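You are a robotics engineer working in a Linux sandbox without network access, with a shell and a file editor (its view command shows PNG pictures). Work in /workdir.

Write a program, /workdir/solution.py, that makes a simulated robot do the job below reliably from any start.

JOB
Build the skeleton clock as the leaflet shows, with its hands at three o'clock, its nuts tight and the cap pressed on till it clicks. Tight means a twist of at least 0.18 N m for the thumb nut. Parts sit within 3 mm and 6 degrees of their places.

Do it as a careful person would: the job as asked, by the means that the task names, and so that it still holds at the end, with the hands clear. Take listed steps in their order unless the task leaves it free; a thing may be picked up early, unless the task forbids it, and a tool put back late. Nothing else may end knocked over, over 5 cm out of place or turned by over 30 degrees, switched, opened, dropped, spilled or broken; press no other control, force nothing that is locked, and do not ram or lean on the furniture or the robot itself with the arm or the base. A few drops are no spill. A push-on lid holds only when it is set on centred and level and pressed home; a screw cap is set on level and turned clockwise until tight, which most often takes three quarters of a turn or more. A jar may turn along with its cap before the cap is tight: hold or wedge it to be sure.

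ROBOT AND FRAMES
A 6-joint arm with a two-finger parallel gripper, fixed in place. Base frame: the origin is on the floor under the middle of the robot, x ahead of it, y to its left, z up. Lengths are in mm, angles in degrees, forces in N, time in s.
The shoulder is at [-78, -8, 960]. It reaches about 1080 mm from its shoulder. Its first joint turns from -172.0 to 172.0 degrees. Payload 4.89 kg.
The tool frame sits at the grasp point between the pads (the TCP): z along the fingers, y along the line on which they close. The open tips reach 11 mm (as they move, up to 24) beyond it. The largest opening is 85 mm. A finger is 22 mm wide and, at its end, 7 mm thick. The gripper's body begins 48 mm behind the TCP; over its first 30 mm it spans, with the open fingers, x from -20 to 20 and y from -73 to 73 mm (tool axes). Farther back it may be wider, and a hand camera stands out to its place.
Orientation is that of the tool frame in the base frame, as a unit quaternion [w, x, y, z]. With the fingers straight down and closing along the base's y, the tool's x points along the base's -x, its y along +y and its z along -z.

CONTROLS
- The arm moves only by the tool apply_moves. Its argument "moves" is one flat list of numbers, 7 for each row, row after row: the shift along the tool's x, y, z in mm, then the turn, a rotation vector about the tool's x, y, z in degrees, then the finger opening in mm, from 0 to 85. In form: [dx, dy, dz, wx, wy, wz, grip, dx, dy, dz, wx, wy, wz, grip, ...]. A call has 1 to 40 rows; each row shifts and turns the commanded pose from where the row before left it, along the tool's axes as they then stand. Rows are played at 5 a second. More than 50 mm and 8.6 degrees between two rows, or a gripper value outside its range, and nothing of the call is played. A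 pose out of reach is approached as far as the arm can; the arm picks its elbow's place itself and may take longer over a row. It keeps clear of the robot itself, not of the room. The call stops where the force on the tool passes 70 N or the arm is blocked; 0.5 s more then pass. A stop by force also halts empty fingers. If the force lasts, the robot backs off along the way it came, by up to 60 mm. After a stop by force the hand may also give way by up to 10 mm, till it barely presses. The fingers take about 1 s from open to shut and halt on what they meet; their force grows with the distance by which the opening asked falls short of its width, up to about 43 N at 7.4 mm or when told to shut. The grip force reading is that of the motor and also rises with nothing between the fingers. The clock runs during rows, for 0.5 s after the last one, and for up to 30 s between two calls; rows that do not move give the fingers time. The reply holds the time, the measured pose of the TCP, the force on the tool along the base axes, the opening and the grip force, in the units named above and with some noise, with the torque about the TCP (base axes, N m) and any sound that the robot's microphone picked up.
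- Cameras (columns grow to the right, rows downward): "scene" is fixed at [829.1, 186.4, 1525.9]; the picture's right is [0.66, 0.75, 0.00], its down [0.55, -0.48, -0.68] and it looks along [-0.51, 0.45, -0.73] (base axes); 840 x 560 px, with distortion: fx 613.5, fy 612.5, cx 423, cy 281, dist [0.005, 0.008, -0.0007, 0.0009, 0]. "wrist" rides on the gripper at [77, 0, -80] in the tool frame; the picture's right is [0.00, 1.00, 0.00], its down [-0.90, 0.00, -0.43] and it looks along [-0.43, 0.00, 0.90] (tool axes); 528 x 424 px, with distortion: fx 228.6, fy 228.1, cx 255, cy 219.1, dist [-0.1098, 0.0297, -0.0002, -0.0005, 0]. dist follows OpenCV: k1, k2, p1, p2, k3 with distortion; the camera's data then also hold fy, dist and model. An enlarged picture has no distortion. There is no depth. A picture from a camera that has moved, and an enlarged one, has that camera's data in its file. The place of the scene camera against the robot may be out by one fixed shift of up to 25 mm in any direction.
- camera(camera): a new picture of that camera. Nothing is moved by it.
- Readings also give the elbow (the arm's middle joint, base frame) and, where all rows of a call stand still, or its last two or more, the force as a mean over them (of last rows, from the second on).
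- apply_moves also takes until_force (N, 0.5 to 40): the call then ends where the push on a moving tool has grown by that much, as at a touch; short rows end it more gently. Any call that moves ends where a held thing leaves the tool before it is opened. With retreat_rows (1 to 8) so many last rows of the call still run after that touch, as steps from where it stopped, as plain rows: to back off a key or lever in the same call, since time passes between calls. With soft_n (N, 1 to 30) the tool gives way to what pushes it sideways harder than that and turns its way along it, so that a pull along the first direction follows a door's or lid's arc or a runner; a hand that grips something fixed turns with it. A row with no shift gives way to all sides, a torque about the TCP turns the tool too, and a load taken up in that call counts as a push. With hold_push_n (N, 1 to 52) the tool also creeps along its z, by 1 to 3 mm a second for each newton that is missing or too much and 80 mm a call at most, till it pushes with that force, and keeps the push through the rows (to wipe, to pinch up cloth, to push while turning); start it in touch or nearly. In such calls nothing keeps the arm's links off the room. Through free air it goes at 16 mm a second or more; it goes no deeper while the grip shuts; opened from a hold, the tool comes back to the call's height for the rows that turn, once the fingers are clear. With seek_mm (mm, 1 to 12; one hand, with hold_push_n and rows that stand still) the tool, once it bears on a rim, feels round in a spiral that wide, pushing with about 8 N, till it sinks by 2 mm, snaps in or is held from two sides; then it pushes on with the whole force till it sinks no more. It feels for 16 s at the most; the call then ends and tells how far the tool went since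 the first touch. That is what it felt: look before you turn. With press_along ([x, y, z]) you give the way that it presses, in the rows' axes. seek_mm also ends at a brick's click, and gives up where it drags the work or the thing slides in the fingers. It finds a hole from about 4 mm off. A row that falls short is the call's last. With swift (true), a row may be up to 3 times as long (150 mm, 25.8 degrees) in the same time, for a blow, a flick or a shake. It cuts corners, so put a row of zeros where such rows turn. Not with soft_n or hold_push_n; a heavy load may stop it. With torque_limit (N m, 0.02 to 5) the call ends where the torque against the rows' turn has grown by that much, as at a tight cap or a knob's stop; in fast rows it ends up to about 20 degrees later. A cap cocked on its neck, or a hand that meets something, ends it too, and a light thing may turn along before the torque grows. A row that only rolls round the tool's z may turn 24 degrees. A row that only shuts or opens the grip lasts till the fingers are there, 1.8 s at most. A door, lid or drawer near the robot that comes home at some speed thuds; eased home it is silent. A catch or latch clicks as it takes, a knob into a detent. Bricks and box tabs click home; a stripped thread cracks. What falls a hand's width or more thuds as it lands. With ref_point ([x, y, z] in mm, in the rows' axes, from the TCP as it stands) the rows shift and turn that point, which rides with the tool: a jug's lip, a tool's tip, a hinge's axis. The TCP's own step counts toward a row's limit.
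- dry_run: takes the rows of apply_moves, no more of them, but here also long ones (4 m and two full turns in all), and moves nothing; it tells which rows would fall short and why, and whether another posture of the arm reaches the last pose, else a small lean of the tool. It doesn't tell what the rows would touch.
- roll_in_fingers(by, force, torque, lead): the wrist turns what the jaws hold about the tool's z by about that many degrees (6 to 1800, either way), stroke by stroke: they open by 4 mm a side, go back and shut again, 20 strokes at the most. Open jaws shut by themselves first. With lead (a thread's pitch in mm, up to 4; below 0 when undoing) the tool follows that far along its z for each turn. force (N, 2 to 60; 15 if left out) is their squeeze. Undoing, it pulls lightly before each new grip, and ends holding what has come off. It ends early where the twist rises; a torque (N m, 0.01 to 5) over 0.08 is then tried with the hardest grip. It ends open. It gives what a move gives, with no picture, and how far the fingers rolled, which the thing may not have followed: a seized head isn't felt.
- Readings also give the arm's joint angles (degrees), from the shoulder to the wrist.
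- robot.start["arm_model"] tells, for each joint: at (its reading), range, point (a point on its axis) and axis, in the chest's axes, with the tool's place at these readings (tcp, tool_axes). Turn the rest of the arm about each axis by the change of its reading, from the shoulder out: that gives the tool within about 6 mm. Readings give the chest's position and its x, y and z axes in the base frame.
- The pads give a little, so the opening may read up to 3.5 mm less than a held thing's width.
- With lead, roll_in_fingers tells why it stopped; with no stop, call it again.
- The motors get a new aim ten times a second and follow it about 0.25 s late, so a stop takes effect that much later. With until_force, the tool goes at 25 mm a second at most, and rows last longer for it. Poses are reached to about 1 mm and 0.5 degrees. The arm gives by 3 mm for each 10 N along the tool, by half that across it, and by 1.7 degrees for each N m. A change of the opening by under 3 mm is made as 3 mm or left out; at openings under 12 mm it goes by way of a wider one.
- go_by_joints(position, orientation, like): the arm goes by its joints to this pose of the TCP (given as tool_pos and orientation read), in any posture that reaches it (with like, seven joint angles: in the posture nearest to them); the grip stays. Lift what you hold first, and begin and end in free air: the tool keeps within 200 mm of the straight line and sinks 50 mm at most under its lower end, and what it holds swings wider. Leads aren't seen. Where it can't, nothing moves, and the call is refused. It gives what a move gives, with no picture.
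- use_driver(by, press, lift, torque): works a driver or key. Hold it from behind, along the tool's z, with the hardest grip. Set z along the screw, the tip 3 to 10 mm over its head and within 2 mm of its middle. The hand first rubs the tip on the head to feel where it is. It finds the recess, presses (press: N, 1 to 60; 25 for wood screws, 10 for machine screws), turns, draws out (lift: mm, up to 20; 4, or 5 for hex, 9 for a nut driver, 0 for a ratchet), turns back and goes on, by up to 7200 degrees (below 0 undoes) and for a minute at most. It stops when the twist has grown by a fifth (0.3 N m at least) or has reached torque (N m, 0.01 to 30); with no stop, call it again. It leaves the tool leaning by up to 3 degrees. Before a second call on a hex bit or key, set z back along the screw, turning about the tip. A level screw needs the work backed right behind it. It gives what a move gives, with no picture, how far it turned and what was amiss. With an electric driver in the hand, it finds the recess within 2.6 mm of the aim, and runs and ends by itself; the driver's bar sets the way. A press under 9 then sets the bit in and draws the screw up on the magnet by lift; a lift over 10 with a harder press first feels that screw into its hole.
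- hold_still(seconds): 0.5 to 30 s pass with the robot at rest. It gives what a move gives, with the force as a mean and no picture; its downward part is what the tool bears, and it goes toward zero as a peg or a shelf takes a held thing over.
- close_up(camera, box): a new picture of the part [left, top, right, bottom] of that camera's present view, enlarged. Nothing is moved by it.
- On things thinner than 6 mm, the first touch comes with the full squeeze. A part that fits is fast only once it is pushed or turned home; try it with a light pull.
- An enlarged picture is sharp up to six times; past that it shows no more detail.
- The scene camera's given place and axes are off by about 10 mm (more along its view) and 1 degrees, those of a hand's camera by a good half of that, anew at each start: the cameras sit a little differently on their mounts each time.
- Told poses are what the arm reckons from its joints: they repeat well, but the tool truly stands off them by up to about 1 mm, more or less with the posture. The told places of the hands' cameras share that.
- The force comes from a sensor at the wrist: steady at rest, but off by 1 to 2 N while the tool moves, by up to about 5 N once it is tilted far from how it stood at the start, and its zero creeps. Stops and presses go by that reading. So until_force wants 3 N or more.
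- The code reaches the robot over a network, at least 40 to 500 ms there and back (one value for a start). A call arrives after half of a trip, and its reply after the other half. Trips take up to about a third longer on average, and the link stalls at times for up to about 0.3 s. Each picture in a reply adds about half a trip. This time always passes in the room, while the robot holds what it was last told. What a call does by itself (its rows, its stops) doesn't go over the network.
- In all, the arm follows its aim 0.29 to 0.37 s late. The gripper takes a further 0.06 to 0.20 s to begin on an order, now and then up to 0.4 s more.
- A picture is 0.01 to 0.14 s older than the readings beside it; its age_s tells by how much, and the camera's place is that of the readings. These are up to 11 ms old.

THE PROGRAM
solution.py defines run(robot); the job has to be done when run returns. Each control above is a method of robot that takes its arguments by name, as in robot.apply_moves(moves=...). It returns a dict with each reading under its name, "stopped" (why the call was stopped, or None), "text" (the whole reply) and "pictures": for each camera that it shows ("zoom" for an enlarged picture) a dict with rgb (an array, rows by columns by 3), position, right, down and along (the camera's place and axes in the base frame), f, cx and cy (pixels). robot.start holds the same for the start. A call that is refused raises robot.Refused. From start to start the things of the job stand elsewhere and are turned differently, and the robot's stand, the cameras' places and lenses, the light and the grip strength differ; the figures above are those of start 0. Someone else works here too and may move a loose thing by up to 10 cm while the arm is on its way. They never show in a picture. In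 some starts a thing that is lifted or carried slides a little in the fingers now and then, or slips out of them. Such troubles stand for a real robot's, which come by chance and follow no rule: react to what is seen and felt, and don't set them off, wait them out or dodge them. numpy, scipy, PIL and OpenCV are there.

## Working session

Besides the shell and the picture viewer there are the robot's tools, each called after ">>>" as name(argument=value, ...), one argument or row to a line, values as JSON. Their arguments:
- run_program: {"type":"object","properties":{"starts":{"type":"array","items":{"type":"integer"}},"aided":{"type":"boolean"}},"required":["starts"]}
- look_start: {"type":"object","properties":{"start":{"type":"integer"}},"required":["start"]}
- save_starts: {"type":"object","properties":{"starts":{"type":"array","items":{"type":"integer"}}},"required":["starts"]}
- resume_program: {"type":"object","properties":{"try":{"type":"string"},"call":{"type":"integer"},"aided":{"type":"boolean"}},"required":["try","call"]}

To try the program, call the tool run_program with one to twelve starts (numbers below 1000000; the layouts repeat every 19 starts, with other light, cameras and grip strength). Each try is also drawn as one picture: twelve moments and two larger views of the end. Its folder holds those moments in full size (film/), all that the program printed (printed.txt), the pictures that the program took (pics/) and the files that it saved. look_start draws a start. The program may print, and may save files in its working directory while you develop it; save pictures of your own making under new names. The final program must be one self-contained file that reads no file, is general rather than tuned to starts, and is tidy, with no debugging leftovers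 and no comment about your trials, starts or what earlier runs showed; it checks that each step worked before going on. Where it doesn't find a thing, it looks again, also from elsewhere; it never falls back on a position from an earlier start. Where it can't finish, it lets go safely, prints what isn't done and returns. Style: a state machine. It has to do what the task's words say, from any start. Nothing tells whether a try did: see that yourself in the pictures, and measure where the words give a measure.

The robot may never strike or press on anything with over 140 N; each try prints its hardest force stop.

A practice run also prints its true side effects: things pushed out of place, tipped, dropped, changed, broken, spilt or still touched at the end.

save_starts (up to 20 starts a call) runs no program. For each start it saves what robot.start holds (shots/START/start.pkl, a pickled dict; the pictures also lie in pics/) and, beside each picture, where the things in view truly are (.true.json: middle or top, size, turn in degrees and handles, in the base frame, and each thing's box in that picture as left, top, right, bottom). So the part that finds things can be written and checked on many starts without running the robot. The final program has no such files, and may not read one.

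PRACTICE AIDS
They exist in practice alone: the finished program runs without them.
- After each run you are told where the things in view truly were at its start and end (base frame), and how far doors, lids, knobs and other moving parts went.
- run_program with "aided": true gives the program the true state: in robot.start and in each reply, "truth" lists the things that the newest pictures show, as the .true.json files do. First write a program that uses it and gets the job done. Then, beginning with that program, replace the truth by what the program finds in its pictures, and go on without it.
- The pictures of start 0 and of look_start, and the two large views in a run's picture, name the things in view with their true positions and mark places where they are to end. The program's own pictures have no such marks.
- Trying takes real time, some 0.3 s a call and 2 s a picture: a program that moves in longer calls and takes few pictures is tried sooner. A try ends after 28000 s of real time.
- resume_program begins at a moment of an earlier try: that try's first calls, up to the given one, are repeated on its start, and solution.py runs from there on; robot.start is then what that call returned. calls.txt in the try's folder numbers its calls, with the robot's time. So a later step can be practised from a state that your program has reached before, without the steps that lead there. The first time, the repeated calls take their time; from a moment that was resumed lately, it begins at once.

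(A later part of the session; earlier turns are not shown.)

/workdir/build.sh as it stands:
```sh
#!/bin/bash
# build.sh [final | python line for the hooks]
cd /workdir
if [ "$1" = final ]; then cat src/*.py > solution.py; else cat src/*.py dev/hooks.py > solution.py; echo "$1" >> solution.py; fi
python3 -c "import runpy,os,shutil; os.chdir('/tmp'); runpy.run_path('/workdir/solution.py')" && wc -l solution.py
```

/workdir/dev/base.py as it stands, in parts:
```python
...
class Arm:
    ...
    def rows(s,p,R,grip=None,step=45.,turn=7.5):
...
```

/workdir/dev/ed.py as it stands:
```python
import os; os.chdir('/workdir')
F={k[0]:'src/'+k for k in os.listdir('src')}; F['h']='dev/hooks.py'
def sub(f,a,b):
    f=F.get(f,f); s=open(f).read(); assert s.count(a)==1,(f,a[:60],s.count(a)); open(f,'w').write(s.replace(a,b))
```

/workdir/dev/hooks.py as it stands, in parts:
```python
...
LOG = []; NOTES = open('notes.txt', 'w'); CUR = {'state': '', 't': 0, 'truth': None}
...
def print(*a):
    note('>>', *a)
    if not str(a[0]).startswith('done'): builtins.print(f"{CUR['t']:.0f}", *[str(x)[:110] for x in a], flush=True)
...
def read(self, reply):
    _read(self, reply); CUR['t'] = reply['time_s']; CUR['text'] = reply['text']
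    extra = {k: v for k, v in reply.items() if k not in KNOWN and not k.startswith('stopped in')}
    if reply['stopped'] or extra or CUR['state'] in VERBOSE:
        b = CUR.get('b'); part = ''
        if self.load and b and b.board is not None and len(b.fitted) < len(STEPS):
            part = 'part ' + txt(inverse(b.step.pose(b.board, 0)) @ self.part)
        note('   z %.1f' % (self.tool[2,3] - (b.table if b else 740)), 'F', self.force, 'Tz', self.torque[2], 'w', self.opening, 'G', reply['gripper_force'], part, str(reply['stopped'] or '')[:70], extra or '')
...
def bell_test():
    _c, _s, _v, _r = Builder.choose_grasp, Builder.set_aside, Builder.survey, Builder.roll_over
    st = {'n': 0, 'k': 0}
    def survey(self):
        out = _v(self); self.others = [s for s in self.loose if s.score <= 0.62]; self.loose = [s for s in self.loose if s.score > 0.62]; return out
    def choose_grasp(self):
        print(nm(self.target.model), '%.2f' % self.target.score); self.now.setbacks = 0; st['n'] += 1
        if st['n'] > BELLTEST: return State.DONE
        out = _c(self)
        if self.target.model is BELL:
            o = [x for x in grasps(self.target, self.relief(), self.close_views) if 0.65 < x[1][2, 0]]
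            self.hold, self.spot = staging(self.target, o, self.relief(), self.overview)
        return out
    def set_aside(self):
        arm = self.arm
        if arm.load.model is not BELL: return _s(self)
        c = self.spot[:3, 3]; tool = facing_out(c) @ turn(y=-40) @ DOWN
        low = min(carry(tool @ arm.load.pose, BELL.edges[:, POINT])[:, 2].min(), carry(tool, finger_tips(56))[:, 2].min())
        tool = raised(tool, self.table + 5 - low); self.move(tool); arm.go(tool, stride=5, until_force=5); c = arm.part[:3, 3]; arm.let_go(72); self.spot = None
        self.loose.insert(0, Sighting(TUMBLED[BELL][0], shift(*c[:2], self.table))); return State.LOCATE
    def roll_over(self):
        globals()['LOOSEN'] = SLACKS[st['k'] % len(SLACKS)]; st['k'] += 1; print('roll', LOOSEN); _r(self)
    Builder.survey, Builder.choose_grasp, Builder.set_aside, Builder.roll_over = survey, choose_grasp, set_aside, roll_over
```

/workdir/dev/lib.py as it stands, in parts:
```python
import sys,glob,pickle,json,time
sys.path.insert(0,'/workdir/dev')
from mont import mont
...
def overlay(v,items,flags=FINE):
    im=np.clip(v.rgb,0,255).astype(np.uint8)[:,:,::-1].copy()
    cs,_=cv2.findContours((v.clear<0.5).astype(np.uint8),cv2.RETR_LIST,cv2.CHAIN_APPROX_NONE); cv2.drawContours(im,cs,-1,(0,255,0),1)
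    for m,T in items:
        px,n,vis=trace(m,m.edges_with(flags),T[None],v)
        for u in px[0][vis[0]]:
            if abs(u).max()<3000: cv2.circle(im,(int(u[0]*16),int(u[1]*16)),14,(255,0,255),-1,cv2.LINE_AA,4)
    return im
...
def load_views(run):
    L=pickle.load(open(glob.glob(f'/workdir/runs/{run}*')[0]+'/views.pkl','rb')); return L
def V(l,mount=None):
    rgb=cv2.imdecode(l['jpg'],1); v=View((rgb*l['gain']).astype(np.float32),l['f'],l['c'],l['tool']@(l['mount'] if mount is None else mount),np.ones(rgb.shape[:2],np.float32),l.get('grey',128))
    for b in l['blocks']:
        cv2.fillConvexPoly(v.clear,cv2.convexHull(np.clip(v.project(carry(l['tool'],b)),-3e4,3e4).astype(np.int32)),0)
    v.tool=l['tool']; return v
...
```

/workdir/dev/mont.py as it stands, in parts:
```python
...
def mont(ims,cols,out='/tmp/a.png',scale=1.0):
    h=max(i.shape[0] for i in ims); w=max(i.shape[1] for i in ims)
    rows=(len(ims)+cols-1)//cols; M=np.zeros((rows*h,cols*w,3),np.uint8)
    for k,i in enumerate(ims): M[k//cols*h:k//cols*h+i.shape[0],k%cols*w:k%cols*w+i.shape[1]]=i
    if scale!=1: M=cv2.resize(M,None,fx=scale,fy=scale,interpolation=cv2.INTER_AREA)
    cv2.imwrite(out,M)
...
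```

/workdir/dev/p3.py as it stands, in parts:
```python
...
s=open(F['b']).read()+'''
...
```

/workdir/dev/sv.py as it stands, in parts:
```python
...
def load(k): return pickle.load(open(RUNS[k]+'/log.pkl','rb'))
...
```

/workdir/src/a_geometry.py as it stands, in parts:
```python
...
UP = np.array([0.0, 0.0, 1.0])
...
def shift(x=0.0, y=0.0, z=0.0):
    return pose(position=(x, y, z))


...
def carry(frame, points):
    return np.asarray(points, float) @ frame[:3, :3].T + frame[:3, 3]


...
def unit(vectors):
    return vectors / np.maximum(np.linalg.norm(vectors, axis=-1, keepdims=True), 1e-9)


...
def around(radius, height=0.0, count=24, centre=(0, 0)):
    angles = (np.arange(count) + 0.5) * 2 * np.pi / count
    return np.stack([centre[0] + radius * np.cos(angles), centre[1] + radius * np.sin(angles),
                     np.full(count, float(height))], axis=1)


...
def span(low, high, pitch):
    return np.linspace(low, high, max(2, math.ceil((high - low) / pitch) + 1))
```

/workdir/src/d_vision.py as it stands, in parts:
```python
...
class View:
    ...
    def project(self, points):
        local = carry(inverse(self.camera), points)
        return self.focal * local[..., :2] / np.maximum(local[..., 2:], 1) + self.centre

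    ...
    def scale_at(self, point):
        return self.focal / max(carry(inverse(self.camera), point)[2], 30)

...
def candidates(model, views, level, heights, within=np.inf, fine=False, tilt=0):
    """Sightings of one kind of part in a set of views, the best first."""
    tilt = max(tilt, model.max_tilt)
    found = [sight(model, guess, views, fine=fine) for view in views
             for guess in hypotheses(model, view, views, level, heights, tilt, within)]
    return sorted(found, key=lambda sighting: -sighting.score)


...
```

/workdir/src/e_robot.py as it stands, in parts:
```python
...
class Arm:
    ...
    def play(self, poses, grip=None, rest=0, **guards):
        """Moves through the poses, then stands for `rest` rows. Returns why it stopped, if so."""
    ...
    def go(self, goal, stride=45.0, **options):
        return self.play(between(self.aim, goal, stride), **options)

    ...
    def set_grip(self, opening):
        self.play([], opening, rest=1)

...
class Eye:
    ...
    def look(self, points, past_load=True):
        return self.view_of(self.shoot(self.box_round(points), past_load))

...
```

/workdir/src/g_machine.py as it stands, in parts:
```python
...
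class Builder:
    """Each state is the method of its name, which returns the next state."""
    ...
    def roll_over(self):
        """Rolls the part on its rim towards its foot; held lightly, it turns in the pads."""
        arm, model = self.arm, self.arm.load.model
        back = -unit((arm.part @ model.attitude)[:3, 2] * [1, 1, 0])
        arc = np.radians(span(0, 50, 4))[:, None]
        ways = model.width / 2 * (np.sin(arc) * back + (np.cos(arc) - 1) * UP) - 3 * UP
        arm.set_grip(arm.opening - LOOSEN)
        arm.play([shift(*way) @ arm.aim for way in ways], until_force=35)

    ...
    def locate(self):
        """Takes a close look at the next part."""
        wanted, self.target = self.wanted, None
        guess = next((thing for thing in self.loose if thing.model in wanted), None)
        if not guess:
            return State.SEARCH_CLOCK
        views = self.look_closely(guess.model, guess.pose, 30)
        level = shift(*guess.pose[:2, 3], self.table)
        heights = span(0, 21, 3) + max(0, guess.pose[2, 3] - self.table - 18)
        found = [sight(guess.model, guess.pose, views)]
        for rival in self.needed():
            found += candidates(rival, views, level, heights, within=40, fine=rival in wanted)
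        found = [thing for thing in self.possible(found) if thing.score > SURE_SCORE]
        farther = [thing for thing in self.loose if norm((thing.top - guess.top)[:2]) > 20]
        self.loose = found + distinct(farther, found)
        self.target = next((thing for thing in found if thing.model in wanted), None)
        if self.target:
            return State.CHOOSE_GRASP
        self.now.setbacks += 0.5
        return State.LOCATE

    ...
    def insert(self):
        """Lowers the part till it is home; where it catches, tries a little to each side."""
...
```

```bash
cd /workdir && cat > /tmp/e1.py <<'EOF'
import sys; sys.path.insert(0,'/workdir/dev')
from ed import *
sub('g', '''        arm.set_grip(arm.opening - LOOSEN)
''', '')
sub('h', '''        globals()['LOOSEN'] = SLACKS[st['k'] % len(SLACKS)]; st['k'] += 1; print('roll', LOOSEN); _r(self)
''', '''        push, far = SLACKS[st['k'] % len(SLACKS)]; st['k'] += 1; arm, model = self.arm, self.arm.load.model; print('roll', push, far, 'pic', len(LOG))
        c = carry(arm.part, model.waist); self.eye.look(c + around(60), False)
        back = -unit((arm.part @ model.attitude)[:3, 2] * [1, 1, 0]); begin = arm.aim
        for t in (0.0, 0.33, 0.66, 1):
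            arm.go(shift(*(back * far * t - push * UP)) @ begin, stride=3); self.eye.look(c + back * far * t + around(60), False)
''')
sub('h', '''        out = _v(self); self.others = [s for s in self.loose if s.score <= 0.62]; self.loose = [s for s in self.loose if s.score > 0.62]; return out
''', '''        out = _v(self); self.loose = [s for s in self.loose if s.score > 0.62]; return out
    globals()['SURE_SCORE'] = 0.45
    _p = Builder.possible
    Builder.possible = lambda self, f: [s for s in _p(self, f) if s.score > 0.65]
''')
EOF
python3 /tmp/e1.py; ./build.sh "ONLY=[7]; BELLTEST=8; SLACKS=[(14,30),(20,30)]; VERBOSE.add('set_aside'); bell_test()"
```

```text
2254 solution.py
```

>>> run_program(
  starts=[3],
)

```text
start 3: the program ran to its end; ended at 761 s after 415 calls; force stops 0; side effects: none; picture: runs/031_start3/film.png
truly, at the start (base frame, mm): clock backboard middle [353.0, 671.0, 790.0], turned 1.0 degrees; copper gear middle [48.0, 560.0, 748.0], turned -27.0 degrees; steel gear middle [188.0, 870.0, 751.0], turned -175.0 degrees; brass gear middle [-18.0, 698.0, 755.0], turned -63.0 degrees; steel bridge middle [670.0, 658.0, 755.0], turned 13.0 degrees; clock dial middle [665.0, 848.0, 758.0], turned -30.0 degrees; hour hand middle [168.0, 677.0, 745.0], turned 49.0 degrees; minute hand middle [176.0, 518.0, 745.0], turned -72.0 degrees; clock bell middle [73.0, 889.0, 750.0], turned 41.0 degrees; thumb nut middle [496.0, 645.0, 747.0], turned -40.0 degrees; thumb nut middle [652.0, 581.0, 747.0], turned 57.0 degrees; thumb nut middle [565.0, 544.0, 747.0], turned 76.0 degrees; brass cap middle [65.0, 718.0, 747.0], turned 19.0 degrees
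truly, at the end (base frame, mm): clock backboard middle [353.0, 671.0, 790.0], turned 1.0 degrees; copper gear middle [48.0, 560.0, 748.0], turned -27.0 degrees; steel gear middle [236.0, 847.0, 751.0], turned 165.0 degrees; brass gear middle [-18.0, 698.0, 755.0], turned -63.0 degrees; steel bridge middle [670.0, 658.0, 755.0], turned 13.0 degrees; clock dial middle [665.0, 848.0, 758.0], turned -30.0 degrees; hour hand middle [168.0, 677.0, 745.0], turned 49.0 degrees; minute hand middle [176.0, 518.0, 745.0], turned -72.0 degrees; clock bell middle [-48.0, 607.0, 750.0], turned 165.0 degrees; thumb nut middle [496.0, 645.0, 747.0], turned -40.0 degrees; thumb nut middle [652.0, 581.0, 747.0], turned 57.0 degrees; thumb nut middle [565.0, 544.0, 747.0], turned 76.0 degrees; brass cap middle [65.0, 718.0, 747.0], turned 19.0 degrees; peg board middle [66.0, 780.0, 752.0], turned 0.0 degrees
103 bell 0.71
123 SET_ASIDE: the bell slipped out of the fingers
183 bell [180] 0.70
212 roll 14 30 pic 46
241 SEARCH_CLOCK: the bell is not seen
300 bell [180] 0.75
331 roll 20 30 pic 76
362 SEARCH_CLOCK: the bell is not seen
420 bell [180] 0.77
449 roll 14 30 pic 106
480 SEARCH_CLOCK: the bell is not seen
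540 bell [180] 0.76
564 SET_ASIDE: the bell slipped out of the fingers
626 bell 0.78
662 bell [180] 0.78
692 roll 20 30 pic 158
711 bell [180] 0.71
742 roll 14 30 pic 166
761 bell 0.79
end 761 s, real 563 s, cpu 98, 396 MB, steps 0
```

```bash
cd /workdir && for s in 3; do grep "set_asid    z" runs/031_start$s/notes.txt | grep -v "z [4-9][0-9]\.\|z 1[0-9][0-9]\.\|w 69" | cut -c1-72; done
```

```text
  211.5 set_asid    z 33.4 F [-2.8 -0.2  0.7] Tz -0.07 w 54.0 G 39.5 par
  213.4 set_asid    z 31.8 F [ -5.7 -10.2  33.5] Tz 0.11 w 54.0 G 39.7 p
  215.1 set_asid    z 30.5 F [-11.1   2.   28.3] Tz -0.04 w 54.0 G 38.3 
  216.8 set_asid    z 30.8 F [-11.9   2.1  28.7] Tz -0.05 w 54.0 G 38.7 
  218.5 set_asid    z 30.7 F [-11.8   3.6  28.1] Tz -0.09 w 54.0 G 38.7 
  219.6 set_asid    z 30.7 F [-2.9  0.7  0.5] Tz -0.02 w 54.0 G 39.0 par
  220.9 set_asid    z 30.7 F [-3.3  0.5 -0.2] Tz -0.01 w 68.8 G 0.1   
  331.0 set_asid    z 33.3 F [-2.3 -0.5 -0.2] Tz 0.0 w 54.4 G 39.4 part 
  333.3 set_asid    z 21.5 F [-2.2 -2.2 24.3] Tz 0.03 w 53.6 G 37.1 part
  334.9 set_asid    z 21.5 F [-14.3   0.3  24.7] Tz 0.04 w 53.6 G 36.9 p
  336.6 set_asid    z 21.6 F [-13.3  -0.6  24.8] Tz 0.03 w 53.6 G 37.4 p
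  338.3 set_asid    z 21.6 F [-15.9  -0.9  24.6] Tz 0.02 w 53.6 G 37.3 p
  339.4 set_asid    z 21.5 F [-3.   0.1  2.8] Tz 0.03 w 53.6 G 37.4 part
  448.7 set_asid    z 33.8 F [-1.6 -0.4  0.4] Tz 0.02 w 55.5 G 38.7 part
  450.6 set_asid    z 28.0 F [-3.4  0.5 24.2] Tz 0.04 w 54.0 G 33.9 part
  452.2 set_asid    z 27.2 F [-10.6   0.2  23.2] Tz -0.05 w 54.0 G 32.9 
  453.9 set_asid    z 27.1 F [-9.6 -0.6 20.6] Tz 0.02 w 54.0 G 33.2 part
  455.6 set_asid    z 27.1 F [-8.6  0.7 20.9] Tz 0.05 w 54.0 G 33.0 part
  456.7 set_asid    z 27.2 F [-2.2  0.7  2.8] Tz 0.0 w 54.0 G 32.8 part 
  691.5 set_asid    z 33.6 F [-2.1 -0.6 -0.2] Tz 0.02 w 55.1 G 38.1 part
  693.8 set_asid    z 21.7 F [-1.5  0.3 20.3] Tz 0.09 w 53.6 G 34.5 part
  695.4 set_asid    z 21.5 F [-11.1   0.5  22.5] Tz -0.05 w 53.6 G 33.8 
  697.1 set_asid    z 21.5 F [-12.7  -0.7  23.7] Tz 0.02 w 53.6 G 34.0 p
  698.8 set_asid    z 21.6 F [-13.4  -1.   23.9] Tz -0.06 w 53.6 G 33.9 
  699.9 set_asid    z 22.1 F [-2.8 -0.8 -1.3] Tz -0.02 w 53.6 G 33.3 par
  741.5 set_asid    z 33.4 F [-2.2 -0.3  0.4] Tz 0.05 w 54.4 G 39.2 part
  743.3 set_asid    z 31.3 F [-1.7 -4.3 32.5] Tz 0.12 w 54.0 G 39.2 part
  745.0 set_asid    z 27.0 F [-5.9 -1.  23.2] Tz 0.05 w 54.0 G 38.6 part
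  746.7 set_asid    z 22.8 F [-6.4  1.2 11. ] Tz -0.07 w 54.0 G 37.7 par
  748.4 set_asid    z 21.8 F [-5.7 -0.4  8.7] Tz -0.01 w 54.0 G 38.2 par
  749.5 set_asid    z 21.8 F [-3.6 -0.3  3.7] Tz 0.0 w 54.0 G 37.9 part 
  751.0 set_asid    z 21.7 F [-2.3 -0.5 -0.5] Tz 0.02 w 68.8 G 0.0   
```

```bash
cd /workdir/dev && cat > w11.py <<'EOF'
from u6 import *
L=load_views('031_start3'); ims=[]
for first in (46,76,106,166):
    for i in (0,1,2,4): ims.append(overlay(V(L[first+i]),[]))
mont(ims,4,scale=0.55)
EOF
python3 w11.py
```

```text
(no output)
```

View /tmp/a.png

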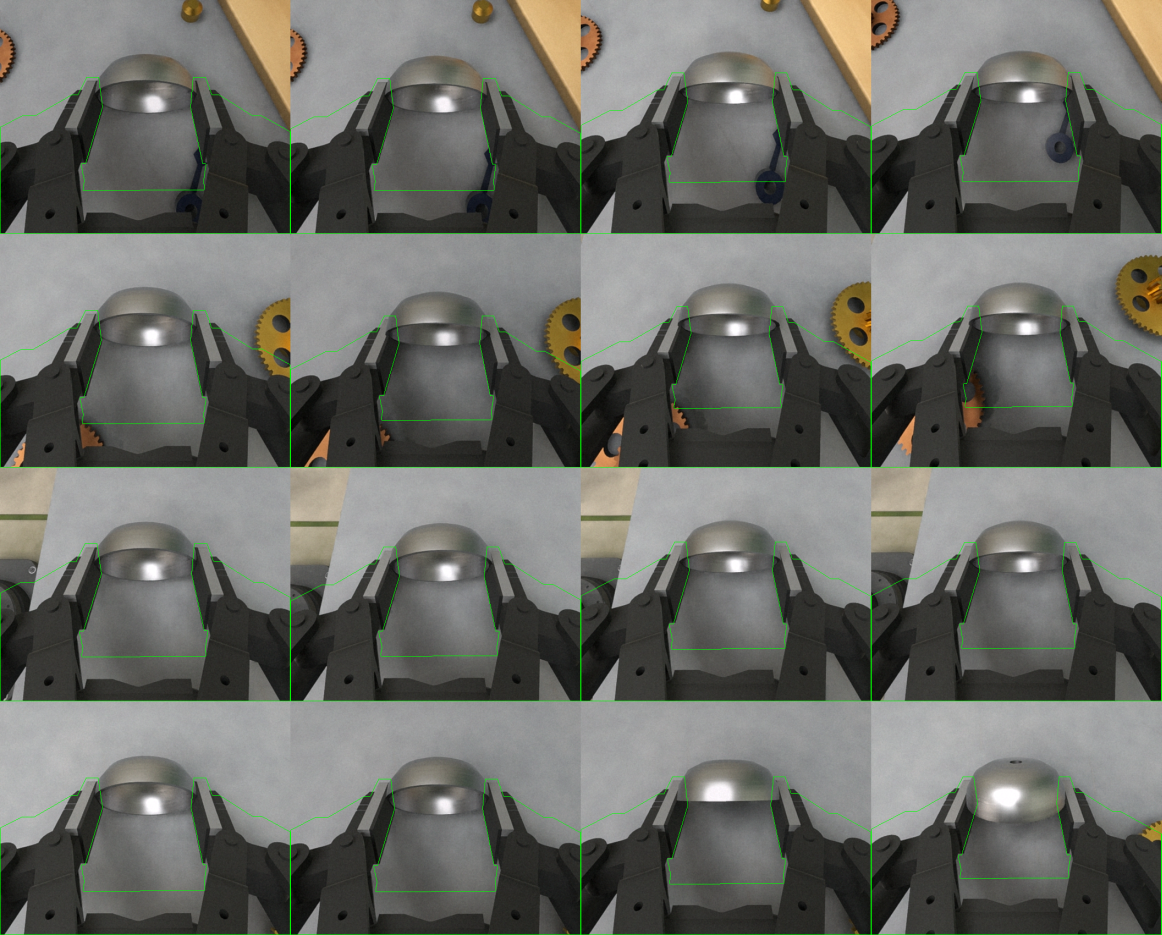

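```bash
cd /workdir && cat > /tmp/e1.py <<'EOF'
import sys; sys.path.insert(0,'/workdir/dev')
from ed import *
sub('g', '''        """Rolls the part on its rim towards its foot; held lightly, it turns in the pads."""
''', '''        """Rolls the held part over its rim towards its foot. Pushed so hard that it slides in
        the pads, it also turns in them."""
''')
sub('g', '''        arc = np.radians(span(0, 50, 4))[:, None]
        ways = model.width / 2 * (np.sin(arc) * back + (np.cos(arc) - 1) * UP) - 3 * UP
        arm.play([shift(*way) @ arm.aim for way in ways], until_force=35)
''', '''        ways = [45 * share * back - (5 + 18 * share) * UP for share in span(0, 1, 0.1)]
        arm.play([shift(*way) @ arm.aim for way in ways], until_force=40)
''')
sub('g', '''            found += candidates(rival, views, level, heights, within=40, fine=rival in wanted)
''', '''            found += candidates(rival, views, level, heights, within=max(40, guess.model.width),
                                fine=rival in wanted)
''')
s=open('/workdir/dev/hooks.py').read()
a=s.index("        push, far = SLACKS"); b=s.index("    Builder.survey, Builder.choose_grasp")
s=s[:a]+"        print('roll'); _r(self)\n"+s[b:]
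open('/workdir/dev/hooks.py','w').write(s)
EOF
python3 /tmp/e1.py; ./build.sh "ONLY=[7]; BELLTEST=10; VERBOSE.add('set_aside'); bell_test()"
```

```text
2251 solution.py
```

>>> run_program(
  starts=[3,1],
)

```text
start 3: the program ran to its end; ended at 562 s after 252 calls; force stops 0; side effects: none; picture: runs/032_start3/film.png
truly, at the start (base frame, mm): clock backboard middle [353.0, 671.0, 790.0], turned 1.0 degrees; copper gear middle [48.0, 560.0, 748.0], turned -27.0 degrees; steel gear middle [188.0, 870.0, 751.0], turned -175.0 degrees; brass gear middle [-18.0, 698.0, 755.0], turned -63.0 degrees; steel bridge middle [670.0, 658.0, 755.0], turned 13.0 degrees; clock dial middle [665.0, 848.0, 758.0], turned -30.0 degrees; hour hand middle [168.0, 677.0, 745.0], turned 49.0 degrees; minute hand middle [176.0, 518.0, 745.0], turned -72.0 degrees; clock bell middle [73.0, 889.0, 750.0], turned 41.0 degrees; thumb nut middle [496.0, 645.0, 747.0], turned -40.0 degrees; thumb nut middle [652.0, 581.0, 747.0], turned 57.0 degrees; thumb nut middle [565.0, 544.0, 747.0], turned 76.0 degrees; brass cap middle [65.0, 718.0, 747.0], turned 19.0 degrees
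truly, at the end (base frame, mm): clock backboard middle [353.0, 671.0, 790.0], turned 1.0 degrees; copper gear middle [48.0, 560.0, 748.0], turned -27.0 degrees; steel gear middle [188.0, 870.0, 751.0], turned -175.0 degrees; brass gear middle [-18.0, 698.0, 755.0], turned -63.0 degrees; steel bridge middle [670.0, 658.0, 755.0], turned 13.0 degrees; clock dial middle [665.0, 848.0, 758.0], turned -30.0 degrees; hour hand middle [169.0, 678.0, 745.0], turned 51.0 degrees; minute hand middle [176.0, 518.0, 745.0], turned -72.0 degrees; clock bell middle [175.0, 594.0, 750.0], turned 85.0 degrees; thumb nut middle [496.0, 645.0, 747.0], turned -40.0 degrees; thumb nut middle [652.0, 581.0, 747.0], turned 57.0 degrees; thumb nut middle [565.0, 544.0, 747.0], turned 76.0 degrees; brass cap middle [65.0, 718.0, 747.0], turned 19.0 degrees; peg board middle [67.0, 780.0, 752.0], turned 0.0 degrees
105 SEARCH_CLOCK: the bell is not seen
162 bell 0.73
196 bell [180] 0.73
226 roll
241 bell 0.79
275 bell [180] 0.74
304 roll
319 bell 0.79
354 bell [180] 0.75
386 roll
401 bell 0.78
436 bell [180] 0.75
466 roll
480 bell 0.79
515 bell [180] 0.78
546 roll
561 bell 0.78
end 561 s, real 410 s, cpu 74, 358 MB, steps 0

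start 1: the program ran to its end; ended at 593 s after 248 calls; force stops 0; side effects: none; picture: runs/032_start1/film.png
truly, at the start (base frame, mm): clock backboard middle [740.0, 366.0, 790.0], turned -37.0 degrees; copper gear middle [571.0, 472.0, 748.0], turned 47.0 degrees; steel gear middle [670.0, 532.0, 765.0], turned -128.0 degrees; brass gear middle [638.0, 640.0, 756.0], turned 79.0 degrees; steel bridge middle [877.0, 153.0, 755.0], turned -41.0 degrees; clock dial middle [993.0, 245.0, 757.0], turned -123.0 degrees; hour hand middle [538.0, 394.0, 745.0], turned -95.0 degrees; minute hand middle [503.0, 327.0, 745.0], turned -32.0 degrees; clock bell middle [374.0, 559.0, 750.0], turned -67.0 degrees; thumb nut middle [657.0, 169.0, 747.0], turned 65.0 degrees; thumb nut middle [769.0, 164.0, 747.0], turned 117.0 degrees; thumb nut middle [848.0, 104.0, 747.0], turned 146.0 degrees; brass cap middle [470.0, 539.0, 747.0], turned 78.0 degrees
truly, at the end (base frame, mm): 
114 bell 0.77
150 bell [180] 0.81
179 roll
195 bell 0.79
222 SET_ASIDE: the bell slipped out of the fingers
290 bell [180] 0.80
322 roll
338 bell 0.80
376 bell [180] 0.80
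409 roll
425 bell 0.78
463 bell [180] 0.79
495 roll
511 bell 0.78
547 bell [180] 0.84
577 roll
592 bell 0.68
end 592 s, real 414 s, cpu 73, 360 MB, steps 0
```

```bash
cd /workdir && for s in 3 1; do grep "set_asid    z" runs/032_start$s/notes.txt | grep -v "z [4-9][0-9]\.\|z 1[0-9][0-9]\.\|w 6[89]" | cut -c1-72; done
```

```text
  225.9 set_asid    z 32.3 F [-3.5 -0.9 -0.1] Tz -0.16 w 54.4 G 38.0 par
  229.1 set_asid    z 21.2 F [-2.2 -0.2  0.9] Tz -0.03 w 54.0 G 36.9 par
  230.1 set_asid    z 21.1 F [-3.2  0.3  0.5] Tz -0.04 w 54.0 G 36.4 par
  304.1 set_asid    z 31.9 F [-2.3 -0.7  0. ] Tz -0.09 w 54.4 G 39.7 par
  307.2 set_asid    z 21.3 F [-2.5 -0.4  0.3] Tz -0.07 w 54.0 G 37.8 par
  308.1 set_asid    z 21.3 F [-2.7 -0.7  0.4] Tz -0.09 w 54.0 G 37.5 par
  385.8 set_asid    z 33.4 F [-2.3 -0.3  0. ] Tz -0.07 w 55.5 G 39.0 par
  388.8 set_asid    z 21.2 F [-19.8   3.1  34.5] Tz -0.18 w 54.0 G 33.6 
  389.7 set_asid    z 21.7 F [-2.7  0.2  1.1] Tz -0.09 w 54.0 G 33.4 par
  465.5 set_asid    z 33.6 F [-2.   0.2  0.9] Tz -0.03 w 55.5 G 39.1 par
  468.5 set_asid    z 21.2 F [-17.1   3.6  33.3] Tz -0.15 w 55.5 G 38.4 
  469.4 set_asid    z 21.4 F [-2.8  0.8  2.8] Tz -0.06 w 55.5 G 37.9 par
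  546.4 set_asid    z 32.9 F [-2.6 -0.5 -0.6] Tz -0.07 w 54.4 G 37.7 par
  549.5 set_asid    z 21.3 F [-2.1 -0.3 -0.1] Tz -0.03 w 54.0 G 36.1 par
  550.4 set_asid    z 21.3 F [-2.5 -0.4 -0.1] Tz -0.05 w 54.0 G 36.3 par
  179.4 set_asid    z 34.4 F [-0.1 -0.4  1. ] Tz -0.08 w 55.6 G 28.6 par
  182.6 set_asid    z 21.7 F [-0.5 -1.   1.8] Tz -0.18 w 54.0 G 23.7 par
  183.6 set_asid    z 21.7 F [-0.8 -0.6  0.7] Tz -0.15 w 54.0 G 23.5 par
  322.3 set_asid    z 34.2 F [-1.4  0.4  0.7] Tz -0.1 w 55.2 G 28.9 part
  325.5 set_asid    z 21.6 F [-0.9 -0.9  1.1] Tz -0.15 w 54.0 G 24.6 par
  326.5 set_asid    z 21.6 F [-1.4 -0.7  0.4] Tz -0.18 w 54.0 G 25.2 par
  409.0 set_asid    z 32.5 F [-1.1 -1.3  0.5] Tz -0.23 w 54.0 G 27.8 par
  412.1 set_asid    z 21.7 F [-0.9 -1.7  1. ] Tz -0.24 w 54.0 G 26.6 par
  413.2 set_asid    z 21.7 F [-1.2 -1.3  0.6] Tz -0.2 w 54.0 G 26.7 part
  495.1 set_asid    z 33.5 F [-0.3 -1.4  0.6] Tz -0.17 w 55.2 G 28.7 par
  498.4 set_asid    z 21.5 F [-1.1 -0.4  0.4] Tz -0.1 w 54.0 G 24.6 part
  499.4 set_asid    z 21.5 F [-1.3  0.5  0.2] Tz -0.13 w 54.0 G 25.0 par
  576.6 set_asid    z 33.8 F [-0.6 -1.1 -0.6] Tz -0.16 w 55.2 G 28.7 par
  579.7 set_asid    z 21.9 F [ 0.  -1.6  0.9] Tz -0.16 w 54.0 G 25.3 par
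  580.7 set_asid    z 22.4 F [-1.  -1.  -1.6] Tz -0.2 w 54.0 G 24.6 part
```

```bash
cd /workdir && ./build.sh "ONLY=[11,5]; TUMBLE=3; VERBOSE.add('set_aside')"
```

```text
2251 solution.py
```

>>> run_program(
  starts=[3,5],
)

```text
start 3: the program ran to its end; ended at 1461 s after 752 calls; force stops 0; side effects: none; picture: runs/033_start3/film.png
truly, at the start (base frame, mm): clock backboard middle [353.0, 671.0, 790.0], turned 1.0 degrees; copper gear middle [48.0, 560.0, 748.0], turned -27.0 degrees; steel gear middle [188.0, 870.0, 751.0], turned -175.0 degrees; brass gear middle [-18.0, 698.0, 755.0], turned -63.0 degrees; steel bridge middle [670.0, 658.0, 755.0], turned 13.0 degrees; clock dial middle [665.0, 848.0, 758.0], turned -30.0 degrees; hour hand middle [168.0, 677.0, 745.0], turned 49.0 degrees; minute hand middle [176.0, 518.0, 745.0], turned -72.0 degrees; clock bell middle [73.0, 889.0, 750.0], turned 41.0 degrees; thumb nut middle [496.0, 645.0, 747.0], turned -40.0 degrees; thumb nut middle [652.0, 581.0, 747.0], turned 57.0 degrees; thumb nut middle [565.0, 544.0, 747.0], turned 76.0 degrees; brass cap middle [65.0, 718.0, 747.0], turned 19.0 degrees
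truly, at the end (base frame, mm): clock backboard middle [353.0, 671.0, 790.0], turned 1.0 degrees; copper gear middle [48.0, 560.0, 748.0], turned -27.0 degrees; steel gear middle [188.0, 870.0, 751.0], turned -175.0 degrees; brass gear middle [-18.0, 698.0, 755.0], turned -63.0 degrees; steel bridge middle [670.0, 658.0, 755.0], turned 13.0 degrees; clock dial middle [664.0, 849.0, 757.0], turned -9.0 degrees; hour hand middle [168.0, 677.0, 745.0], turned 49.0 degrees; minute hand middle [176.0, 518.0, 745.0], turned -72.0 degrees; clock bell middle [73.0, 889.0, 750.0], turned 41.0 degrees; thumb nut middle [496.0, 645.0, 747.0], turned -40.0 degrees; brass cap middle [246.0, 618.0, 747.0], turned 8.0 degrees; dial rest middle [652.0, 736.0, 746.0], turned 13.0 degrees; leaflet middle [302.0, 1062.0, 873.0], turned -1.0 degrees
106 cap 0.69 tilt 0
133 cap 0.72 tilt 0
146 upright in hand after 0
162 cap 0.46 tilt 13
174 GRASP: the fingers closed to 17.8 mm, not on the cap
234 cap [180] 0.52 tilt 14
246 GRASP: the fingers closed to 18.5 mm, not on the cap
307 cap [180] 0.51 tilt 11
319 GRASP: the fingers came down on something
379 cap [180] 0.49 tilt 10
379 DRAG: the cap cannot be taken where it lies
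438 cap [180] 0.52 tilt 10
438 DRAG: the cap cannot be taken where it lies
497 cap [180] 0.50 tilt 10
497 DRAG: the cap cannot be taken where it lies
562 cap [90] 0.49 tilt 2
596 cap 0.70 tilt 0
602 GRASP: the cap is no longer where it lay
661 cap 0.74 tilt 0
675 upright in hand after 8.5
691 cap [131] 0.51 tilt 6
718 cap [131] 0.66 tilt 2
742 cap [131] 0.71 tilt 8
776 cap [131] 0.70 tilt 4
810 cap [90] 0.54 tilt 5
827 SET_ASIDE: the cap slipped out of the fingers
893 cap [180] 0.50 tilt 13
893 DRAG: the cap cannot be taken where it lies
962 cap [180] 0.51 tilt 10
962 DRAG: the cap cannot be taken where it lies
1023 cap [180] 0.50 tilt 10
1023 DRAG: the cap cannot be taken where it lies
1083 cap [180] 0.52 tilt 10
1083 DRAG: the cap cannot be taken where it lies
1143 cap [180] 0.52 tilt 9
1143 DRAG: the cap cannot be taken where it lies
1204 cap [180] 0.51 tilt 9
1204 DRAG: the cap cannot be taken where it lies
1266 cap [180] 0.51 tilt 11
1266 DRAG: the cap cannot be taken where it lies
1333 cap [180] 0.51 tilt 12
1333 DRAG: the cap cannot be taken where it lies
1395 cap [180] 0.52 tilt 9
1395 DRAG: the cap cannot be taken where it lies
1457 cap [180] 0.51 tilt 9
1457 DRAG: the cap cannot be taken where it lies
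1457 not done: cap, left thumb nut
end 1461 s, real 988 s, cpu 221, 442 MB, steps 0

start 5: the program ran to its end; ended at 1122 s after 519 calls; force stops 0; side effects: none; picture: runs/033_start5/film.png
truly, at the start (base frame, mm): clock backboard middle [680.0, 324.0, 790.0], turned 137.0 degrees; copper gear middle [445.0, 693.0, 762.0], turned 95.0 degrees; steel gear middle [434.0, 375.0, 751.0], turned 13.0 degrees; brass gear middle [478.0, 267.0, 755.0], turned -172.0 degrees; steel bridge middle [884.0, 67.0, 755.0], turned -17.0 degrees; clock dial middle [1018.0, 171.0, 755.0], turned 153.0 degrees; hour hand middle [463.0, 382.0, 745.0], turned 31.0 degrees; minute hand middle [499.0, 420.0, 745.0], turned 16.0 degrees; clock bell middle [413.0, 553.0, 750.0], turned -2.0 degrees; thumb nut middle [724.0, 114.0, 747.0], turned -148.0 degrees; thumb nut middle [714.0, 41.0, 747.0], turned 100.0 degrees; thumb nut middle [781.0, -37.0, 747.0], turned 149.0 degrees; brass cap middle [352.0, 617.0, 747.0], turned 153.0 degrees
truly, at the end (base frame, mm): clock backboard middle [681.0, 324.0, 790.0], turned 137.0 degrees; copper gear middle [445.0, 693.0, 762.0], turned 95.0 degrees; steel gear middle [434.0, 375.0, 751.0], turned 13.0 degrees; brass gear middle [478.0, 267.0, 755.0], turned -172.0 degrees; steel bridge middle [884.0, 67.0, 755.0], turned -17.0 degrees; clock dial middle [1018.0, 171.0, 755.0], turned 153.0 degrees; hour hand middle [463.0, 382.0, 745.0], turned 31.0 degrees; minute hand middle [499.0, 420.0, 745.0], turned 16.0 degrees; clock bell middle [413.0, 553.0, 750.0], turned -2.0 degrees; thumb nut middle [724.0, 114.0, 747.0], turned -148.0 degrees; thumb nut middle [735.0, 520.0, 747.0], turned 78.0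 degrees; thumb nut middle [781.0, -37.0, 747.0], turned 149.0 degrees; brass cap middle [722.0, 536.0, 747.0], turned -174.0 degrees; leaflet middle [961.0, 582.0, 873.0], turned -46.0 degrees; dial rest middle [907.0, 144.0, 746.0], turned -17.0 degrees; peg board middle [523.0, 609.0, 752.0], turned -41.0 degrees
119 cap 0.76 tilt 0
152 cap [131] 0.46 tilt 14
167 GRASP: the fingers came down on something
232 cap [90] 0.55 tilt 3
259 cap 0.48 tilt 8
286 cap [90] 0.54 tilt 2
311 cap 0.45 tilt 5
324 upright in hand after 4
344 cap [131] 0.45 tilt 17
354 GRASP: the cap is no longer where it lay
422 LOCATE: the arm did not get where it was sent (it fell short)
503 cap [131] 0.49 tilt 19
512 GRASP: the cap is no longer where it lay
581 cap [131] 0.48 tilt 20
591 GRASP: the cap is no longer where it lay
657 cap [131] 0.47 tilt 21
667 GRASP: the cap is no longer where it lay
744 cap [90] 0.45 tilt 8
787 cap 0.70 tilt 0
813 cap 0.71 tilt 0
828 upright in hand after 9.0
848 cap [131] 0.45 tilt 22
857 GRASP: the cap is no longer where it lay
963 cap [90] 0.49 tilt 3
1001 cap 0.71 tilt 0
1016 upright in hand after 3.5
1042 thumb nut 0.86 tilt 3
1064 ALIGN: the arm did not get where it was sent (stopped in row 3: the arm was blocked (forearm on something outs
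1064 upright in hand after 1
1069 ALIGN: the arm did not get where it was sent (stopped in row 3: the arm was blocked (forearm on something outs
1069 upright in hand after 1
1084 thumb nut 0.87 tilt 2
1099 upright in hand after 0
end 1122 s, real 705 s, cpu 121, 395 MB, steps 2
```

```bash
cd /workdir && for s in 3 5; do grep "choose_g    \|choose_g -- " runs/033_start$s/notes.txt | paste - - | awk '{$1=$1};1' | sed 's/choose_g//g; s/posture.*//' | cut -c1-130 | head -17; done; grep -A8 " 22[0-9]\.. survey  \| 88[0-9]\.. survey  " runs/033_start3/notes.txt | grep "survey    " | cut -c1-110 | head -20
```

```text
105.8  -- cap pic 26 105.8  cap [ 64.74 717.22 740.2 ] tilt 0.0 yaw 0.0 0.69 lean 0 
133.1  -- cap pic 30 133.1  cap [520.03 539.48 740.2 ] tilt 0.0 yaw -0.0 0.72 lean 0 
162.0  -- cap pic 34 162.0  cap [471.98 525.8 738.7 ] tilt 13.0 yaw -0.5 0.46 lean 8 
233.5  -- cap pic 50 233.5  cap [180] [668.2 850.91 749.58] tilt 14.5 yaw -1.4 0.52 lean 18 
307.4  -- cap pic 66 307.4  cap [180] [666.14 851.66 749.21] tilt 10.8 yaw -0.7 0.51 lean 22 
379.1  -- cap pic 82 379.1  cap [180] [665.69 851.14 748.93] tilt 10.5 yaw 0.0 0.49 lean 22 
438.3  -- cap pic 97 438.3  cap [180] [665.52 851.74 748.72] tilt 9.8 yaw -0.7 0.52 lean 22 
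496.7  -- cap pic 112 496.7  cap [180] [665.07 852.47 748.52] tilt 9.5 yaw -0.6 0.50 lean 22 
562.1  -- cap pic 129 562.1  cap [90] [470.1 523.69 740.2 ] tilt 0.0 yaw 3.2 0.49 lean 16 
596.1  -- cap pic 132 596.1  cap [566.66 604.56 740.2 ] tilt 0.0 yaw 0.0 0.70 lean 0 
660.8  -- cap pic 148 660.8  cap [473.54 573.24 740.2 ] tilt 0.0 yaw 0.0 0.74 lean 0 
691.0  -- cap pic 152 691.0  cap [131] [269.39 535.91 738.49] tilt 5.9 yaw 2.9 0.51 lean 0 
717.8  -- cap pic 154 717.8  cap [131] [259.21 531.74 740.2 ] tilt 0.0 yaw 171.2 0.66 lean 0 
742.2  -- cap pic 156 742.2  cap [131] [243.15 534.75 740.14] tilt 8.4 yaw -15.8 0.71 lean 12 
776.2  -- cap pic 159 776.2  cap [131] [191.49 552.62 740.32] tilt 3.8 yaw 37.3 0.70 lean 12 
810.0  -- cap pic 162 810.0  cap [90] [187.72 593.91 739.55] tilt 5.3 yaw 40.6 0.54 lean 11 
893.3  -- cap pic 181 893.3  cap [180] [666.2 850.81 748.99] tilt 13.1 yaw 0.0 0.50 lean 11 
119.0  -- cap pic 26 119.0  cap [351.31 617.21 740.01] tilt 0.0 yaw 0.0 0.76 lean 0 
152.4  -- cap pic 30 152.4  cap [131] [736.33 548.82 739.56] tilt 14.4 yaw 90.3 0.46 lean 13 
232.0  -- cap pic 46 232.0  cap [90] [733.77 549.82 740.01] tilt 0.0 yaw 58.7 0.55 lean 13 
259.0  -- cap pic 48 259.0  cap [720.85 555.86 739.68] tilt 8.2 yaw -0.0 0.48 lean 13 
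285.8  -- cap pic 50 285.8  cap [90] [708.86 556.61 740.01] tilt 0.0 yaw 78.8 0.54 lean 13 
310.6  -- cap pic 52 310.6  cap [694.74 561.67 738.99] tilt 5.4 yaw 0.1 0.45 lean 8 
343.6  -- cap pic 56 343.6  cap [131] [768.6 492.74 738.98] tilt 16.9 yaw 95.0 0.45 lean 4 
503.2  -- cap pic 91 503.2  cap [131] [770.11 493.6 739.84] tilt 18.6 yaw 111.9 0.49 lean 8 
580.8  -- cap pic 107 580.8  cap [131] [769.05 493.08 740.15] tilt 19.9 yaw 107.0 0.48 lean 5 
657.3  -- cap pic 123 657.3  cap [131] [769.68 493.18 740.42] tilt 21.3 yaw 108.7 0.47 lean 6 
744.1  -- cap pic 141 744.1  cap [90] [769.56 496.13 739.21] tilt 7.8 yaw 130.6 0.45 lean 28 
786.9  -- cap pic 144 786.9  cap [721.25 549.44 740.01] tilt 0.0 yaw 0.0 0.70 lean 28 
812.8  -- cap pic 146 812.8  cap [693.69 568.52 740.01] tilt 0.0 yaw 0.0 0.71 lean 0 
847.5  -- cap pic 150 847.5  cap [131] [803.57 469.36 739.85] tilt 22.4 yaw 104.6 0.45 lean 13 
962.7  -- cap pic 176 962.7  cap [90] [805.33 471.91 740.01] tilt 0.0 yaw 142.6 0.49 lean 24 
1001.0  -- cap pic 179 1001.0  cap [726.81 540.27 740.01] tilt 0.0 yaw 0.0 0.71 lean 0 
1041.5  -- left thumb nut pic 183 1041.5  thumb nut [714.09 41.2 740.01] tilt 0.0 yaw 0.0 0.86 lean 0 
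```

```bash
cd /workdir/dev && cat > w12.py <<'EOF'
from u6 import *
def crop(v, p, half=17, size=150):
    c=v.project(np.array(p,float)); k=v.scale_at(np.array(p,float)); M=np.array([[size/(2*half*k),0,size/2-c[0]*size/(2*half*k)],[0,size/(2*half*k),size/2-c[1]*size/(2*half*k)]])
    return cv2.warpAffine(np.clip(v.rgb,0,255).astype(np.uint8),M,(size,size),flags=cv2.INTER_CUBIC)
CASES=[(3,34,(472,525.8)),(3,129,(470,523.7)),(3,152,(269.4,536)),(3,154,(259,531.7)),(3,156,(243,534.7)),(3,159,(191.5,552.6)),(3,162,(187.7,594)),(3,132,(566.7,604.6)),
       (5,30,(736,549)),(5,46,(733.8,549.8)),(5,48,(720.9,555.9)),(5,50,(708.9,556.6)),(5,52,(694.7,561.7)),(5,56,(768.6,492.7)),(5,150,(803.6,469.4)),(5,176,(805,472))]
if __name__=='__main__':
    Ls={s:load_views(f'033_start{s}') for s in (3,5)}; rows=[]
    for half in (CASES[:8],CASES[8:]):
        for d in (2,1): rows.append(np.hstack([crop(V(Ls[s][n-d]),(*p,747)) for s,n,p in half]))
    from PIL import Image; Image.fromarray(np.vstack(rows)).save('/tmp/a.png')
EOF
python3 w12.py
```

```text
(no output)
```

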